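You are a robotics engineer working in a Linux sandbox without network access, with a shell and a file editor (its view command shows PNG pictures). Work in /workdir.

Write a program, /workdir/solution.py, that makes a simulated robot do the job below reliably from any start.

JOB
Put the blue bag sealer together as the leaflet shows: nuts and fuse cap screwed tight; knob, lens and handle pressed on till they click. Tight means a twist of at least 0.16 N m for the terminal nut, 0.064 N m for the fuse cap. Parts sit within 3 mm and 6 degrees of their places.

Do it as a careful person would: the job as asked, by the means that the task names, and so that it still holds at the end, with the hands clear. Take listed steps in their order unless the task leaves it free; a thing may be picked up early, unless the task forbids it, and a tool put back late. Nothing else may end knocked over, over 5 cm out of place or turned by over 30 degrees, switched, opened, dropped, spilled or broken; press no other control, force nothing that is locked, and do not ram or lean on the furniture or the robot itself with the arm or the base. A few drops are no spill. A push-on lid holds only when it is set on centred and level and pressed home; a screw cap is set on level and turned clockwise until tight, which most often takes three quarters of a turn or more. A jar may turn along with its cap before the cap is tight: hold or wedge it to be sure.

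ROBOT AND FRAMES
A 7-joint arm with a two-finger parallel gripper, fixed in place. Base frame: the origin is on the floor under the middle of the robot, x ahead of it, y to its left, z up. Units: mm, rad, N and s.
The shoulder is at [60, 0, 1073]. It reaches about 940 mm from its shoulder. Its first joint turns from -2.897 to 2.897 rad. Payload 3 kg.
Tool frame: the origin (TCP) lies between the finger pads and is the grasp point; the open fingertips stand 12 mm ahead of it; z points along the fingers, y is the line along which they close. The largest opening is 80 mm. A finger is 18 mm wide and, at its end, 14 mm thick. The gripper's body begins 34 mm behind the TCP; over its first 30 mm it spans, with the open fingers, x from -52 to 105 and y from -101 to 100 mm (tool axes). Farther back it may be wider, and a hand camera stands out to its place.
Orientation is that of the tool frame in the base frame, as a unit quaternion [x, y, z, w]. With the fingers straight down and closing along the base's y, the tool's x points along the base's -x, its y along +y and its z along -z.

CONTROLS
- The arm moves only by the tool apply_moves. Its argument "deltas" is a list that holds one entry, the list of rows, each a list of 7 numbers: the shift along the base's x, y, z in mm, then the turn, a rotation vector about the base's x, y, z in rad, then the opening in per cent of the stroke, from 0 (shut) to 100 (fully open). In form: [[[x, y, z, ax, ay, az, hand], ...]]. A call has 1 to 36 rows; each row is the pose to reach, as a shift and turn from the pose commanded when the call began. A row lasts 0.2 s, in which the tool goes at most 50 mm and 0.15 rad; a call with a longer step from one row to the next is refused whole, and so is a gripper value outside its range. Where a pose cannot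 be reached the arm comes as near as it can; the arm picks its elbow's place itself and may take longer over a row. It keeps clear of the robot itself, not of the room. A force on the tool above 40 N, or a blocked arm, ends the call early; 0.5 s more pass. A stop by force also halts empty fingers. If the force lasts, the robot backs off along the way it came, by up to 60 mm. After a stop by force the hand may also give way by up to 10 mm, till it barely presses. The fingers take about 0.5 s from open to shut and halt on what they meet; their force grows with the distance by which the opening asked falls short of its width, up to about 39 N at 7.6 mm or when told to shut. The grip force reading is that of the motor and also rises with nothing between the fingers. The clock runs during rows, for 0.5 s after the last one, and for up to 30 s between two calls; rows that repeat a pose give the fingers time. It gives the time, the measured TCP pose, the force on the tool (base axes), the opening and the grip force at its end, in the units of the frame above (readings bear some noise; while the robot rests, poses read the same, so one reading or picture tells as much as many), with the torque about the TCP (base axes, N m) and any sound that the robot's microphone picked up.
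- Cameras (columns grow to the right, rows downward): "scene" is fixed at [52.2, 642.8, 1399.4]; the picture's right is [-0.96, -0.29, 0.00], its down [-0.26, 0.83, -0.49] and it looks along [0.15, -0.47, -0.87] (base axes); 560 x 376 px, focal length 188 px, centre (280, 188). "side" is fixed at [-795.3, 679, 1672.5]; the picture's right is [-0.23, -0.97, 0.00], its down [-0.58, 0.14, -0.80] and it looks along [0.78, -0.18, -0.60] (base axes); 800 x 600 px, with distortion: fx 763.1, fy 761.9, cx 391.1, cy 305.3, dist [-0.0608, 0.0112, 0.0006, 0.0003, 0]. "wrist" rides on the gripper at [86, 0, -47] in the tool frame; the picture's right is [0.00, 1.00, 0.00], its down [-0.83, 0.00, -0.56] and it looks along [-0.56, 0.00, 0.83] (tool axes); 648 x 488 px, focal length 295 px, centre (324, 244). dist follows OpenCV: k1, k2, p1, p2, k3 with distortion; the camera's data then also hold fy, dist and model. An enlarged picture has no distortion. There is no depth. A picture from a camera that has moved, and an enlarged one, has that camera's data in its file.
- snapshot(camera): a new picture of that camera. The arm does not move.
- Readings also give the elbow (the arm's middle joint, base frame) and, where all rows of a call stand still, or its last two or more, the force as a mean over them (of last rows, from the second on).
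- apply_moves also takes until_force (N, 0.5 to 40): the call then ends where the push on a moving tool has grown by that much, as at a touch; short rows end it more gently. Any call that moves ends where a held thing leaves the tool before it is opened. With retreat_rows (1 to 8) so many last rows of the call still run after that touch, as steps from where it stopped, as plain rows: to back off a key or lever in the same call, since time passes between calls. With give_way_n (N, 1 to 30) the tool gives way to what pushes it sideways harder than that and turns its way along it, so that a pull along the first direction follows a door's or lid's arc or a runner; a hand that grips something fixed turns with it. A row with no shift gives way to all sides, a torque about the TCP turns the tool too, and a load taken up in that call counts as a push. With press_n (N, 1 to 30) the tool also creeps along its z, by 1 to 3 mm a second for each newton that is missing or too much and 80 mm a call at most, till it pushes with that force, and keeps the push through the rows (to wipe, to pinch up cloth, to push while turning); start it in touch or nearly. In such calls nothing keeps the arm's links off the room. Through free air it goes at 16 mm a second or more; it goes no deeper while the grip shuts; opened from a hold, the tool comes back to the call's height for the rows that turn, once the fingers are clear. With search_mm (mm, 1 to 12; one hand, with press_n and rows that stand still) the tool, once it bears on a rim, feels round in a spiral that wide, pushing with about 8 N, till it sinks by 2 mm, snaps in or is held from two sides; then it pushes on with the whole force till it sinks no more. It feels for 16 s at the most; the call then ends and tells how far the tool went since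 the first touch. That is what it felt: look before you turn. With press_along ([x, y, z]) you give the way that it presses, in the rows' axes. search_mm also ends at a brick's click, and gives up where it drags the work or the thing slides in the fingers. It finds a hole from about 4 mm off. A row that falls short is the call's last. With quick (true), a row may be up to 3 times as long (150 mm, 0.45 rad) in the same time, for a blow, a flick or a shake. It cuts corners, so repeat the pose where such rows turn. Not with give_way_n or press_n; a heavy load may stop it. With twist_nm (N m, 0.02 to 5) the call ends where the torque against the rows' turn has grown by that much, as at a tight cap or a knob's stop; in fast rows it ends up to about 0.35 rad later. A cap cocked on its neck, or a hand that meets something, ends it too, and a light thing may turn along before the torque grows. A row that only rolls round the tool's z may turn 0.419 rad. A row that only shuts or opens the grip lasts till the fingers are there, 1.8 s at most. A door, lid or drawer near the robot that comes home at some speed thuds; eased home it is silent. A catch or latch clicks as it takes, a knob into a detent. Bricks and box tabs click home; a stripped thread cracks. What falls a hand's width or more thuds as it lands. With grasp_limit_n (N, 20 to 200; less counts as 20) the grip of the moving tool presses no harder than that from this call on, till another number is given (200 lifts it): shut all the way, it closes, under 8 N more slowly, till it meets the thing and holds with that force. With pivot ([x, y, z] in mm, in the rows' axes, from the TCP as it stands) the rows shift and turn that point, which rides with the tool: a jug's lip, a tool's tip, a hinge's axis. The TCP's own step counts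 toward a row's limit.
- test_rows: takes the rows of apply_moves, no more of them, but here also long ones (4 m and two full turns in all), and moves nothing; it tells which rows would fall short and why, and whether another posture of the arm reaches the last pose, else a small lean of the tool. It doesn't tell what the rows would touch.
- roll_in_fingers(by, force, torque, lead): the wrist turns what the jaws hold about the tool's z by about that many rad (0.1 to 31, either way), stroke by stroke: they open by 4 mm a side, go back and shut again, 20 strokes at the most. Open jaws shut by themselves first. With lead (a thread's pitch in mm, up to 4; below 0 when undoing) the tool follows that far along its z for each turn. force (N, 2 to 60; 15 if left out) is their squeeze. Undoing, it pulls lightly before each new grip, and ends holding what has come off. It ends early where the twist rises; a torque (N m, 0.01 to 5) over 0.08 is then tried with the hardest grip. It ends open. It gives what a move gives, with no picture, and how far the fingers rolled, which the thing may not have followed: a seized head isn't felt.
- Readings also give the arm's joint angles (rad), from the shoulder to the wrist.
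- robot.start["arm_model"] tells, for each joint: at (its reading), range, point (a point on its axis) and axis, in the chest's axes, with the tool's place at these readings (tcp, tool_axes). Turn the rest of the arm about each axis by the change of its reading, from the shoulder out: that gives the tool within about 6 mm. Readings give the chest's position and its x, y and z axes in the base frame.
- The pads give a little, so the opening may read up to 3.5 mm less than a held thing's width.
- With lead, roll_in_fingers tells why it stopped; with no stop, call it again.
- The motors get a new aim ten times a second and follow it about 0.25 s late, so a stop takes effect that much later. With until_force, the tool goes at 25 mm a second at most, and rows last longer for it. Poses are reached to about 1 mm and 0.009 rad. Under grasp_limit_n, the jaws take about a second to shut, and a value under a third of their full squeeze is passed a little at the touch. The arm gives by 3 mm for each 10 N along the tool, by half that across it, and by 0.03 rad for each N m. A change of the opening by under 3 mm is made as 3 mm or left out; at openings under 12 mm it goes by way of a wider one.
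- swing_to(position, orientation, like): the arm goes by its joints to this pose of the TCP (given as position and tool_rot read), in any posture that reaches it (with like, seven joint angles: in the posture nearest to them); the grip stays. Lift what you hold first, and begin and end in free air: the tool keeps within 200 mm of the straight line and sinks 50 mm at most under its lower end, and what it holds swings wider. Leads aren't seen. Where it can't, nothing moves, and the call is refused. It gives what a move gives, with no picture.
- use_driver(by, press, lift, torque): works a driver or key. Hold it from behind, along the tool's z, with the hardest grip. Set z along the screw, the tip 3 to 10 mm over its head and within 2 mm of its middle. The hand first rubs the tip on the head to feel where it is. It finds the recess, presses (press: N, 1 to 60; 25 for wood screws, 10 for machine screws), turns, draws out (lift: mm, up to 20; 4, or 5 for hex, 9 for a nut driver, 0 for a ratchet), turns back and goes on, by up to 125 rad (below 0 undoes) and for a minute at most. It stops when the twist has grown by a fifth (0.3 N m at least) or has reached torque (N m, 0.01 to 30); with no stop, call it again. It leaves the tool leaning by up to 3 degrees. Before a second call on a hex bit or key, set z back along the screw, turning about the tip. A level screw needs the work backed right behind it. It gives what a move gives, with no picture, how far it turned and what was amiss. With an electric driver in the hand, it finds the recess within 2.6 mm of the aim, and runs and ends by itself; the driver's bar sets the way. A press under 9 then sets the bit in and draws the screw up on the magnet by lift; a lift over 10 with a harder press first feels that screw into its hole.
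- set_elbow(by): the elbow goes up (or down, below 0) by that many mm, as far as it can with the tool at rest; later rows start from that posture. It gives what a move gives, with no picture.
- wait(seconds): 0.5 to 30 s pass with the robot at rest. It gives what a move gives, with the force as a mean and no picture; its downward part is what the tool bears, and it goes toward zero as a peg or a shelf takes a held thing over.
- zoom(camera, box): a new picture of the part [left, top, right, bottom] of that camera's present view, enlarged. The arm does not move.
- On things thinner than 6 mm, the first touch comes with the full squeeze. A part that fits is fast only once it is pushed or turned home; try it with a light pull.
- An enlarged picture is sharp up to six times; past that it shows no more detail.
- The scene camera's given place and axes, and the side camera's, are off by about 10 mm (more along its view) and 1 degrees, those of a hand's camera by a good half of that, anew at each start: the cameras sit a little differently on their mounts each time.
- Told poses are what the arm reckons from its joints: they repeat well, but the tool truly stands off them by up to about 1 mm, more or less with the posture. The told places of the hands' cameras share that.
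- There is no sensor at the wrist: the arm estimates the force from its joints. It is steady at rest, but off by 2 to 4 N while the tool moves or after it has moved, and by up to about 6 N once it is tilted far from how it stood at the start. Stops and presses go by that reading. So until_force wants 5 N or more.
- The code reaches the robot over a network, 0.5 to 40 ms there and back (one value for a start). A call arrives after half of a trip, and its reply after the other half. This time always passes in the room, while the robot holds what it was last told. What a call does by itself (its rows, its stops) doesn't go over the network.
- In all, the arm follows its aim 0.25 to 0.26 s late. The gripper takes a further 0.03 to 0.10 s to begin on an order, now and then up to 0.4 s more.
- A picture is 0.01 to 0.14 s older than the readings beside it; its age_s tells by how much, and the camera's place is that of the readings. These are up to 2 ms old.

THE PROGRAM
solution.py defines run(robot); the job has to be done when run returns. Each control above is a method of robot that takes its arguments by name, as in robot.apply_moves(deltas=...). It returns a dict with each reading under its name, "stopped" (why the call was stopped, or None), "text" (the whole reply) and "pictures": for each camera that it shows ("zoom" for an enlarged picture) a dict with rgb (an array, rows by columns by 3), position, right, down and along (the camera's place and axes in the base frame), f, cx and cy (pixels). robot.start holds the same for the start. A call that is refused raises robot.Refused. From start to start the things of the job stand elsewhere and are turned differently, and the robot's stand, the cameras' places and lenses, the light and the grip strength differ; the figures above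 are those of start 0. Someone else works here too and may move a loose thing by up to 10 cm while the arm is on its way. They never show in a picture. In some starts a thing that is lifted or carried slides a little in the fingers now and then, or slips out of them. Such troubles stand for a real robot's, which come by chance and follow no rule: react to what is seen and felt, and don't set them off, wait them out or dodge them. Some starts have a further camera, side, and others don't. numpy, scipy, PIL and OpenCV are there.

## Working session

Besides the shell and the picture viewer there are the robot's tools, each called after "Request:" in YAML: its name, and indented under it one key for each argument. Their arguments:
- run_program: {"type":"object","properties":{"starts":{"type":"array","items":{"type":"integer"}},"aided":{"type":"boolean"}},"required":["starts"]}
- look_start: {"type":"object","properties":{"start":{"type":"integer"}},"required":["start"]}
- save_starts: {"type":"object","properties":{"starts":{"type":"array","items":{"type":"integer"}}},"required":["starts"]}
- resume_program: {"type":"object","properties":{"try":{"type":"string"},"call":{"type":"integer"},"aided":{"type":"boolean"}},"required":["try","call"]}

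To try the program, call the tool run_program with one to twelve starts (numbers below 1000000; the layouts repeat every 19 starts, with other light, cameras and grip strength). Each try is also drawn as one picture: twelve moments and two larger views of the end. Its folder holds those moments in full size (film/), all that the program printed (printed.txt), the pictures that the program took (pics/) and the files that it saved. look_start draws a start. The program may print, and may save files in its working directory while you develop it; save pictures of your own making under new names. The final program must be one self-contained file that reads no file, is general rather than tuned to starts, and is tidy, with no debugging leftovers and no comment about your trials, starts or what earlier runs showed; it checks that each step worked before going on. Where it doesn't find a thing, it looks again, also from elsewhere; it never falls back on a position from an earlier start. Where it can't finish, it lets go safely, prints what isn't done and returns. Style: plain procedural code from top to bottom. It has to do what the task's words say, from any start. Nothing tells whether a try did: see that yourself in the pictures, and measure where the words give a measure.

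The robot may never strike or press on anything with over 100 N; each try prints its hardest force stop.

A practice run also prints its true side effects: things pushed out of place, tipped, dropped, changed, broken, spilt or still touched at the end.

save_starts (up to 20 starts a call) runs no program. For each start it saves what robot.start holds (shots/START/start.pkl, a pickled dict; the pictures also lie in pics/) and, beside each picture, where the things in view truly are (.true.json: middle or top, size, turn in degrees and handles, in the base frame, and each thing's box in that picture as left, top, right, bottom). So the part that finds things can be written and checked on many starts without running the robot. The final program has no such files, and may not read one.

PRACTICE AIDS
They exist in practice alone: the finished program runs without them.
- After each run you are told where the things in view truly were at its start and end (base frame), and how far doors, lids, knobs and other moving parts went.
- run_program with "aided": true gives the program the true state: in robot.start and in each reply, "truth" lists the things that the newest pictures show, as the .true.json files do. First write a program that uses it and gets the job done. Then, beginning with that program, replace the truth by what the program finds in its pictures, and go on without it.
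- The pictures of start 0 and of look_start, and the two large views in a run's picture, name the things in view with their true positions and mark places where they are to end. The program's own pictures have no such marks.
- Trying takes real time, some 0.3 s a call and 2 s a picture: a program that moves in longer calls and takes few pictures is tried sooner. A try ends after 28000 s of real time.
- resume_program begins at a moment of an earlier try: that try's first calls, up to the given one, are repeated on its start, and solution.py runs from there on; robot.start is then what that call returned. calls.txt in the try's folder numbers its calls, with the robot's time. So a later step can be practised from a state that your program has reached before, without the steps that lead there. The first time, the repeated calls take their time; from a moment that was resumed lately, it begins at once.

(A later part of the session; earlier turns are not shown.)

```bash
cd /workdir && ls && wc -l src/*.py
```

```text
__pycache__
ba.pkl
ba.py
build.sh
dev
devfit.py
devlib.py
drops.py
ed.py
keep_clean_0620.txt
m_case.py
m_fing.py
m_fing2.py
m_parts.py
meas.py
mont.py
pics
prep.py
py
rep.py
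res.sh
runs
scratch
shots
show.py
solution.py
src
start0
summ.py
summ2.py
t_cal.py
t_find.py
truthlib.py
    55 src/10_geometry.py
   276 src/20_edges.py
   171 src/30_shapes.py
   109 src/32_calib.py
   135 src/34_finding.py
   156 src/36_hunting.py
   165 src/40_robot.py
    83 src/45_space.py
   199 src/50_survey.py
   217 src/55_grips.py
   253 src/60_fetch.py
   296 src/70_fitting.py
    55 src/80_main.py
  2170 total
```

```bash
cd /workdir && cat src/80_main.py
```

```text
# ---------------------------------------------------------------- the job

# The leaflet's steps: the part, its name in words, its seat in the case's frame and the hand's heading there.
STEPS = [
    ("bar", "insulating bar", (STRIP_X, STRIP_Y, DECK), ALONG),
    ("element", "heating element", (STRIP_X, STRIP_Y, DECK + 8), ALONG),
    ("nut", "terminal nut by the hinge", (STUD_X[0], STRIP_Y, DECK + 9), ACROSS),
    ("nut", "terminal nut at the free end", (STUD_X[1], STRIP_Y, DECK + 9), ACROSS),
    ("cover", "strip cover", (STRIP_X, STRIP_Y, DECK + 1), ALONG),
    ("rail", "back clamp rail", (STRIP_X, RAIL_Y[0] + 0.5, DECK), ALONG),
    ("rail", "front clamp rail", (STRIP_X, RAIL_Y[1] - 0.5, DECK), ALONG),
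    ("fuse", "fuse", (FUSE_X, CONTROL_Y, DECK), ACROSS),
    ("cap", "fuse cap", (FUSE_X, CONTROL_Y, DECK + 8.5), ACROSS),
    ("knob", "timer knob", (TIMER_X, CONTROL_Y, DECK + 2), ACROSS),
    ("lens", "lamp lens", (LAMP_X, CONTROL_Y, DECK + 1.5), ACROSS),
    ("arm", "pressure arm", (0, STRIP_Y, HINGE_Z - 25), ALONG),
    ("pin", "hinge pin", (HINGE_X, STRIP_Y - 30.2, HINGE_Z), ACROSS),
    ("handle", "handle", (TAB_X, STRIP_Y, HINGE_Z + 10), ALONG),
]


def new_job(robot):
    job = {"robot": robot, "reading": robot.start, "opening": 100.0, "case": None, "held": None,
           "clicked": False, "bumps": [], "backdrop": np.zeros((0, 3))}
    job["mount"] = job["told_mount"] = inverse(tool_pose(job)) @ told_camera(robot.start["pictures"]["wrist"])
    job["parts"] = [{"name": name, "label": label, "seat": pose(seat), "heading": heading}
                    for name, label, seat, heading in STEPS]
    job["things"] = [{"name": name} for name in ("tray", "rack", "stand")] + job["parts"]
    for thing in job["things"]:
        thing.update(pose=None, last=None, done=False, jammed=False, missed=[], set_downs=0)
    return job


def clear_away(job):
    """Puts back what is still held and lifts the hand clear."""
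    if job["held"] is not None:
        give_up_hold(job, next(part for part in job["parts"] if not part["done"]))
    if job["case"] is not None:
        move(job, at_height(job, tool_pose(job), TRAVEL_HEIGHT + 60))


def run(robot):
    job = new_job(robot)
    try:
        survey(job)
        for part in job["parts"]:
            fit_part(job, part)
        centre_arm(job)
    except (Trouble, robot.Refused) as trouble:
        print(f"Stopped: {trouble}.")
    clear_away(job)
    missing = [part["label"] for part in job["parts"] if not part["done"]]
    print("Not fitted: " + ", ".join(missing) + "." if missing else "The sealer is put together.")
```

```bash
cd /workdir && cat src/40_robot.py src/45_space.py src/50_survey.py
```

```text
# ---------------------------------------------------------------- moving the arm
# "job" is a dict with the robot, its last reading, the opening it was last told, and what is known so far.

SHOULDER = np.array([60.0, 0.0, 1073.0])
FINGERTIP = 12.0
TRAVEL_HEIGHT = 160.0
TOUCH = 8.0


class Trouble(Exception):
    """A step did not work out."""


def hand_pose(place, heading, pitch=0.0):
    """Fingers down, with the camera looking along the heading; pitch turns the camera's view downward."""
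    return level_pose(place, heading) @ pose(turn=(0, np.pi + pitch, 0))


def shifted(T, shift):
    return pose(shift) @ T


def raised(T, height):
    return shifted(T, (0, 0, height))


def backed(T, distance):
    return T @ pose((0, 0, -distance))


def heading_of(T):
    return np.arctan2(-T[0, 1], T[1, 1])


def azimuth_of(place):
    return np.arctan2(place[1] - SHOULDER[1], place[0] - SHOULDER[0])


def wrist_angle(T):
    """The hand's heading against the arm's, counted from the middle of the last joint's range."""
    return wrap(heading_of(T) - azimuth_of(T[:3, 3]) - np.pi / 4)


def within_reach(T):
    outward = T[:3, 3] - SHOULDER
    wrist = outward - 207 * T[:3, 2] - 88 * unit(outward - T[:3, 2] * (outward @ T[:3, 2]))
    ahead, aside, _ = level_pose((0, 0, 0), -azimuth_of(T[:3, 3]))[:3, :3] @ T[:3, 2]
    return 215 < np.linalg.norm(wrist) < 708 and ahead < 0.55 and abs(wrist_angle(T)) + abs(aside) < 2.75


def tool_pose(job):
    T = pose(job["reading"]["position"])
    T[:3, :3] = Rotation.from_quat(job["reading"]["tool_rot"]).as_matrix()
    return T


def path_between(start, end, pace, turn_pace, wound=0.0):
    """Poses from start to end, turning the way round that the wrist can go.
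    Wound is by how many whole turns the wrist's angle at the start differs from what the pose tells."""
    shift = end[:3, 3] - start[:3, 3]
    spin = wrist_angle(end) - wrist_angle(start) - 2 * np.pi * wound + wrap(azimuth_of(end[:3, 3]) - azimuth_of(start[:3, 3]))
    lean = turn_of(inverse(start) @ level_pose((0, 0, 0), -spin) @ end)
    count = max(1, int(np.ceil(max(np.linalg.norm(shift) / pace, np.hypot(spin, np.linalg.norm(lean)) / turn_pace))))
    poses = []
    for share in np.arange(1, count + 1) / count:
        T = level_pose((0, 0, 0), share * spin) @ start @ pose(turn=share * lean)
        T[:3, 3] = start[:3, 3] + share * shift
        poses.append(T)
    return poses


def command(job, control, **arguments):
    job["reading"] = getattr(job["robot"], control)(**arguments)
    job["clicked"] |= any(sound in job["reading"]["text"] for sound in ("snap", "click"))
    return job["reading"]


def follow(job, poses, **options):
    """Goes through the poses, one to a row. Returns whether it got through without a stop."""
    while poses:
        here, rows = tool_pose(job), []
        step = poses[0] @ inverse(here)
        if np.linalg.norm(poses[0][:3, 3] - here[:3, 3]) > 49 or np.linalg.norm(turn_of(step)) > 0.149:
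            return False
        for T in poses[:36]:
            turn = turn_of(T @ inverse(here))
            if np.linalg.norm(turn) > 2.8:
                break
            rows.append([float(value) for value in (*(T[:3, 3] - here[:3, 3]), *turn, job["opening"])])
        if command(job, "apply_moves", deltas=[rows], **options)["stopped"]:
            return False
        poses = poses[len(rows):]
    return True


def move(job, *targets, pace=40.0, turn_pace=0.12, **options):
    """Goes through the target poses at the pace (mm a row). Returns whether it got there without a stop."""
    poses, start = [], tool_pose(job)
    wound = np.round((-job["reading"]["joint angles"][6] - np.pi / 4 - wrist_angle(start)) / (2 * np.pi))
    for target in targets:
        poses += path_between(start, target, pace, turn_pace, wound) + [target]
        start, wound = target, 0
    return follow(job, poses, **options)


def stay(job, rows, **options):
    return command(job, "apply_moves", deltas=[[[0.0] * 6 + [job["opening"]]] * rows], **options)


def set_opening(job, width, **options):
    """Opens or shuts the fingers to the width in mm; returns the width they come to."""
    job["opening"] = float(np.clip(100 * width / STROKE, 0, 100))
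    return stay(job, 2, **options)["width"]


def holding(job):
    return job["held"] is not None and job["reading"]["width"] > job["width"] - 2.5


def at_height(job, T, height):
    """The pose straight above or below T, that far over the counter."""
    return raised(T, job["case"][2, 3] + height - T[2, 3])


def travel(job, target):
    """Goes to the target: straight if it is close by, else up, over everything on the counter, and down."""
    here = tool_pose(job)
    if np.linalg.norm(target[:2, 3] - here[:2, 3]) < 15 and np.linalg.norm(turn_of(inverse(here) @ target)) < 0.15:
        return move(job, target)
    stops = [at_height(job, T, TRAVEL_HEIGHT) for T in (here, target)]
    return move(job, *[stop for stop, T in zip(stops, (here, target)) if stop[2, 3] > T[2, 3] + 1], target)


# ---------------------------------------------------------------- the hand camera

def told_camera(picture):
    T = pose(picture["position"])
    T[:3, :3] = Rotation.from_matrix(np.c_[picture["right"], picture["down"], picture["along"]]).as_matrix()
    return T


def take_view(job):
    """A picture from the hand camera, with all that is needed to measure in it."""
    picture = job["robot"].snapshot(camera="wrist")["pictures"]["wrist"]
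    tool = told_camera(picture) @ inverse(job["told_mount"])
    view = {"rgb": picture["rgb"], "tones": tones_of(picture["rgb"]), "colours": colours_of(picture["rgb"]),
            "f": picture["f"], "centre": np.array([picture["cx"], picture["cy"]]) - 0.5,
            "tool": tool, "screens": [(finger_shape(job["reading"]["width"]), tool)]}
    set_mount([view], job["mount"])
    return view


def set_mount(views, mount):
    for view in views:
        view["camera"] = view["tool"] @ mount
        view["free"] = free_of_fingers(view)


def viewpoint(job, target, heading, pitch, distance):
    """The hand's pose from which the camera looks straight at the target."""
    T = hand_pose((0, 0, 0), heading, pitch)
    camera = T @ job["mount"]
    return shifted(T, target - camera[:3, 3] - distance * camera[:3, 2])


# ---------------------------------------------------------------- keeping clear of things

MARGIN = 10.0
SAG = 0.12


def other_things(job, part):
    """The name and pose of everything on the counter that has been found, other than the part."""
    return [("case", job["case"])] + [(thing["name"], thing["pose"]) for thing in job["things"]
                                      if thing is not part and thing["pose"] is not None]


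def obstacles(job, part):
    """Points on everything, other than the part, that the hand has to keep clear of."""
    return np.vstack([job["backdrop"], *job["bumps"]] + [apply(T, BODIES[name]) for name, T in other_things(job, part)])


def around(points, place, radius):
    return points[np.hypot(*(points[:, :2] - place[:2]).T) < radius]


def hand_blocks(opening, shut=0.0):
    """The fingertips and fingers with the room that they sweep as they shut, the body and the camera:
    how far each spans in x and in y to either side, and its front in z."""
    return [(-9, 9, shut / 2, opening / 2 + 14, FINGERTIP), (-11, 11, shut / 2 + 4, opening / 2 + 28, -8),
            (-35, 35, -101, 101, -38), (-52, 90, -45, 45, -46), (-52, 105, -45, 45, -57)]


def clearance(hand, opening, points, shut=0.0):
    """The least gap between the points and the hand as it comes in to that pose."""
    x, y, z = apply(inverse(hand), points).T
    return min(np.max([back - x, x - ahead, inner - np.abs(y), np.abs(y) - outer, z - front], axis=0).min(initial=99.0)
               for back, ahead, inner, outer, front in hand_blocks(opening, shut))


def lowest_point(hand, opening):
    """The height of the hand's lowest corner."""
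    return min(apply(hand, grid_of((back, ahead), (-outer, outer), [front]))[:, 2].min()
               for back, ahead, _, outer, front in hand_blocks(opening))


def clear_height(job, hand, opening, points, margin=MARGIN):
    """The pose at which the hand, on its way straight up from there, is clear of everything by the margin."""
    points = around(points, hand[:3, 3], 230)
    hand = raised(hand, max(0.0, job["case"][2, 3] + 2 * margin - lowest_point(hand, opening)))
    for _ in range(60):
        gap = clearance(hand, opening, points)
        if gap > margin - 0.5:
            break
        hand = raised(hand, max(2.0, margin - gap))
    return hand


def clear_with_load(job, part, hand, points):
    """The lowest pose straight above or below the hand's at which it and the held part are clear of everything,
    even if the part should sag in the fingers."""
    frame = level_pose((*hand[:2, 3], 0), heading_of(hand))
    load = apply(inverse(frame) @ hand @ job["held"], BODIES[part["name"]][::5])
    load[:, 2] -= SAG * np.hypot(*load[:, :2].T)
    local = apply(inverse(frame), around(points, hand[:3, 3], 260))
    below = ((local[:, :2] > load[:, :2].min(axis=0) - MARGIN) & (local[:, :2] < load[:, :2].max(axis=0) + MARGIN)).all(axis=1)
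    ground = local[below, 2].max(initial=job["case"][2, 3] + RIM)
    return clear_height(job, raised(hand, ground + MARGIN - load[:, 2].min()), job["width"], points)


def transport(job, part, target):
    """Takes the held part to over the target, slowly and no higher than it takes to clear what is in the way.
    Returns whether it got there with the part in the fingers."""
    here, points = tool_pose(job), obstacles(job, part)
    route = [here]
    if part["name"] in LONG and abs(wrist_angle(target) - wrist_angle(here)) > 1.6:
        route += path_between(here, shifted(target, here[:3, 3] - target[:3, 3]), 12, 0.06)
    route += path_between(route[-1], target, 12, 0.06)
    needed = np.array([clear_with_load(job, part, T, points)[2, 3] for T in route])
    needed[[0, -1]] = np.maximum(needed[[0, -1]], (here[2, 3], target[2, 3]))
    heights = np.minimum(np.maximum.accumulate(needed), np.maximum.accumulate(needed[::-1])[::-1])
    poses = [here]
    for T, before, height, after in zip(route, np.r_[heights[0], heights], heights, np.r_[heights[1:], heights[-1]]):
        poses += path_between(poses[-1], raised(T, max(before, height, after) - T[2, 3]), 13, 0.07)
    legs = [poses[first:first + 9] for first in range(1, len(poses), 9)]
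    return all(follow(job, leg + leg[-1:]) and holding(job) for leg in legs)


# ---------------------------------------------------------------- surveying the counter

SURE = 0.42

# Spots in the case's frame to look at, each with the hand's turn and pitch and the camera's distance.
OVERVIEW = [(340, -80, 0.0, 0.3, 270), (280, -70, 0.9, 0.1, 290), (90, 40, 1.5, 0.3, 330), (60, -80, -0.7, 0.2, 290),
            (-20, -70, 0.0, 0.0, 290), (-150, 10, 1.5, 0.3, 330), (-370, -70, 1.0, 0.25, 290), (-320, -70, 0.0, 0.2, 290)]

# Where in the case's frame things are looked for first, how high they lie, and how far they may be turned.
STRIP_TRAY = (((-560, -240), (-170, 120)), 12, 0.3)
FRONT = (((-250, -240), (250, -50)), 0, 0.5)
KNOB_TRAY = (((140, -240), (520, 120)), 3, np.pi)
HOMES = {"bar": STRIP_TRAY, "element": STRIP_TRAY, "cover": STRIP_TRAY, "rail": STRIP_TRAY, "arm": FRONT,
         "nut": KNOB_TRAY, "stand": KNOB_TRAY, "fuse": KNOB_TRAY, "cap": KNOB_TRAY, "knob": KNOB_TRAY,
         "lens": KNOB_TRAY, "handle": KNOB_TRAY, "pin": (KNOB_TRAY[0], 18, 0.5),
         "tray": (KNOB_TRAY[0], 0, 0.5), "rack": (STRIP_TRAY[0], 0, 0.3)}


def named(job, name):
    return next(thing for thing in job["things"] if thing["name"] == name)


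def find_case(job):
    """Sweeps the camera round the robot until it sees the case; returns the views taken."""
    first = azimuth_of(tool_pose(job)[:3, 3])
    way = 0.35 if first < 0.45 else -0.35
    views, points = [], np.zeros((0, 3))
    for step in (0, 1, 2, 3, 4, 1.5, -1, -2, -3):
        azimuth = np.clip(first + step * way, -2.5, 2.5)
        move(job, hand_pose(SHOULDER + (380 * np.cos(azimuth), 380 * np.sin(azimuth), -30), azimuth))
        views.append(take_view(job))
        if len(views) < 2:
            continue
        job["mount"] = mount_by_fingers(views, job["told_mount"])
        set_mount(views, job["mount"])
        points = np.vstack([points, matched_points(*views[-2:])])
        height = counter_height(points)
        if height is None:
            continue
        frame = level_pose((*SHOULDER[:2], height), azimuth - np.pi / 2)
        T, sure = find("case", views[-3:], frame, ((-600, 200), (600, 900)), np.pi / 2)
        if sure > 0.55:
            job["case"] = T
            return views
    raise Trouble("the sealer's case is not in sight")


def look_at(job, x, y, z, turn, pitch, distance):
    """A view of a spot in the case's frame, from the front turned by that much."""
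    target, heading = apply(job["case"], (x, y, z)), yaw_of(job["case"]) + np.pi / 2 + turn
    for extra in (0.0, 0.15, 0.3, -0.15, -0.3):
        T = viewpoint(job, target, heading, pitch + extra, distance)
        if within_reach(T):
            break
    travel(job, clear_height(job, T, STROKE, obstacles(job, None)))
    return take_view(job)


def look_over_counter(job, spots):
    """Takes views of the spots, beginning at the nearer end of their row."""
    here = apply(inverse(job["case"]), tool_pose(job)[:3, 3])
    if abs(spots[0][0] - here[0]) > abs(spots[-1][0] - here[0]):
        spots = spots[::-1]
    return [look_at(job, x, y, 0, *rest) for x, y, *rest in spots]


def spot_loose_things(job, views):
    """Looks for everything that is not fitted yet where it usually lies; the fuse stands in its stand."""
    loose = [thing for thing in job["things"] if not thing["done"]]
    for thing in loose:
        thing["pose"] = None
    for thing in loose:
        area, height, turn_range = HOMES[thing["name"]]
        doubts = [(place, 0.12) for place in thing["missed"]]
        doubts += [(T[:3, 3], 1.0) for name, T in other_things(job, thing) if name == thing["name"]]
        if thing["name"] == "fuse" and thing["last"] is None and named(job, "stand")["pose"] is not None:
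            thing["pose"] = named(job, "stand")["pose"].copy()
            continue
        T, sure = find(thing["name"], views, raised(job["case"], height), area, turn_range, doubts)
        thing["pose"] = T if sure > SURE else None


def survey(job):
    """Finds the case, settles the camera's mount and the counter's height, and finds the loose parts."""
    high_views = find_case(job)
    views = look_over_counter(job, OVERVIEW)
    matches = counter_matches(views, job["case"], np.array([-600, -240]), (560, 80))
    if len(matches) > 40:
        job["mount"], job["case"][2, 3] = mount_by_counter(views, matches, job["mount"], job["case"][2, 3])
    set_mount(views + high_views, job["mount"])
    job["case"], _ = pin_down("case", job["case"], facing(views, job["case"], 3), (6, 6, 0), 0.02)
    marks = [matched_points(a, b) for a, b in zip(high_views + views, (high_views + views)[1:])]
    job["backdrop"] = apply(job["case"], backdrop_points(apply(inverse(job["case"]), np.vstack(marks))))
    job["overview"], job["counter"] = views, job["case"].copy()
    spot_loose_things(job, views)


def fitted_shapes(job):
    return [(SHAPES[part["name"]], part["pose"]) for part in job["parts"] if part["done"]]


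def set_case(job, T):
    """Gives the case, and the parts that are fitted to it, a new pose."""
    for part in job["parts"]:
        if part["done"]:
            part["pose"] = T @ inverse(job["case"]) @ part["pose"]
    job["case"] = T


def see_case(job, view, others=()):
    """Corrects the pose of the case, which slides easily; returns whether it shows in the view."""
    shape, screens = SHAPES["case"], fitted_shapes(job) + list(others)
    turns = np.outer(np.linspace(-0.06, 0.06, 13), (0, 0, 1))
    T, share = fit_near_or_far(shape, job["case"], scan(shape, job["case"], [view], (12, 12, 0), 1.5, turns, screens),
                               view, (1, 1, 0.5, 0.0005, 0.0005, 0.003), screens)
    if share > 0.44:
        set_case(job, T)
    return share > 0.44


def look_for_case(job, in_hand=()):
    """Finds the case again after it has been moved; in_hand holds the shape and pose, in the hand, of what is held."""
    before = job["case"]
    for turn in (0.0, 0.5):
        views = look_over_counter(job, [(60, -40, turn - 0.6, 0.2, 320), (-40, -40, turn + 0.3, 0.1, 320)])
        for view in views:
            view["screens"] += [(shape, view["tool"] @ held) for shape, held in in_hand]
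        T, sure = find("case", views, before, ((-330, -250), (330, 250)), np.pi / 2)
        for guess in [T] * (sure > 0.2) + [before]:
            set_case(job, guess)
            if all(see_case(job, view) for view in views):
                return
    raise Trouble("the sealer's case is not in sight")


def look_again(job):
    """Takes the views of the first survey once more, beginning at the nearer end of their row."""
    views, here = [], tool_pose(job)[:3, 3]
    first, last = (np.linalg.norm(job["overview"][end]["tool"][:3, 3] - here) for end in (0, -1))
    for before in job["overview"][::1 if first < last else -1]:
        travel(job, before["tool"])
        views.append(take_view(job))
    return views


def hunt_round(job, part, views, spot, radius):
    """The best pose for the part within the radius of a spot in the case's frame, and how sure that is."""
    others = [(name, T) for name, T in other_things(job, part)
              if len(around(apply(inverse(job["case"]) @ T, BODIES[name]), spot, radius + face_size(part["name"]) + 40))]
    points = np.vstack([job["backdrop"] + 10 * HIGHEST * UP] + [apply(T, BODIES[name]) for name, T in others])
    return hunt(part["name"], views, job["case"], points, [(SHAPES[name], T) for name, T in others], spot[:2], radius,
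                [(place, 0.12) for place in part["missed"]])


def look_round(job, spot, distance):
    """Three views of a spot in the case's frame, from different sides."""
    views = [look_at(job, *spot, turn, pitch, distance) for turn, pitch in ((1.1, 0.3), (0.2, 0.1), (-0.8, 0.35))]
    if np.hypot(*spot[:2]) < 200 and distance > 250:
        see_case(job, views[1])
    return views


def confirm(job, part, T, sure):
    """Looks closely at what may be the part, to tell how it lies; returns whether it is the part."""
    if sure < 0.6 * SURE:
        return False
    spot = apply(inverse(job["case"]) @ T, MIDDLES[part["name"]])
    views = look_round(job, spot, 190 + 0.5 * face_size(part["name"]))
    T, sure = hunt_round(job, part, views, spot, 12 + 0.15 * face_size(part["name"]))
    if sure > SURE:
        part["pose"] = T
    else:
        part["missed"].append(T[:3, 3])
    return sure > SURE


def look_for(job, part):
    """Looks for a part that is not where it was thought to be: round where it last was, then all over the counter."""
    job["opening"] = 100.0
    if part["last"] is not None:
        spot = apply(inverse(job["case"]), part["last"]) * (1, 1, 0)
        views = look_round(job, spot, 340)
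        for radius in (70, 170, 170):
            if confirm(job, part, *hunt_round(job, part, views, spot, radius)):
                return
    for turn in (0.0, -0.5):
        views = look_over_counter(job, [(x, y, own + turn, *rest) for x, y, own, *rest in OVERVIEW]) if turn else look_again(job)
        if not see_case(job, facing(views, job["case"], 1)[0]):
            look_for_case(job)
        spot_loose_things(job, views)
        if part["pose"] is not None:
            return
        found = [hunt_round(job, part, facing(views, job["case"] @ pose(spot), 3), spot, 170)
                 for spot in grid_of(np.arange(-480, 481, 240), (-130, 80), [0])]
        if any(confirm(job, part, *candidate) for candidate in sorted(found, key=lambda candidate: -candidate[1])[:3]):
            return
    raise Trouble(f"the {part['label']} is not in sight")
```

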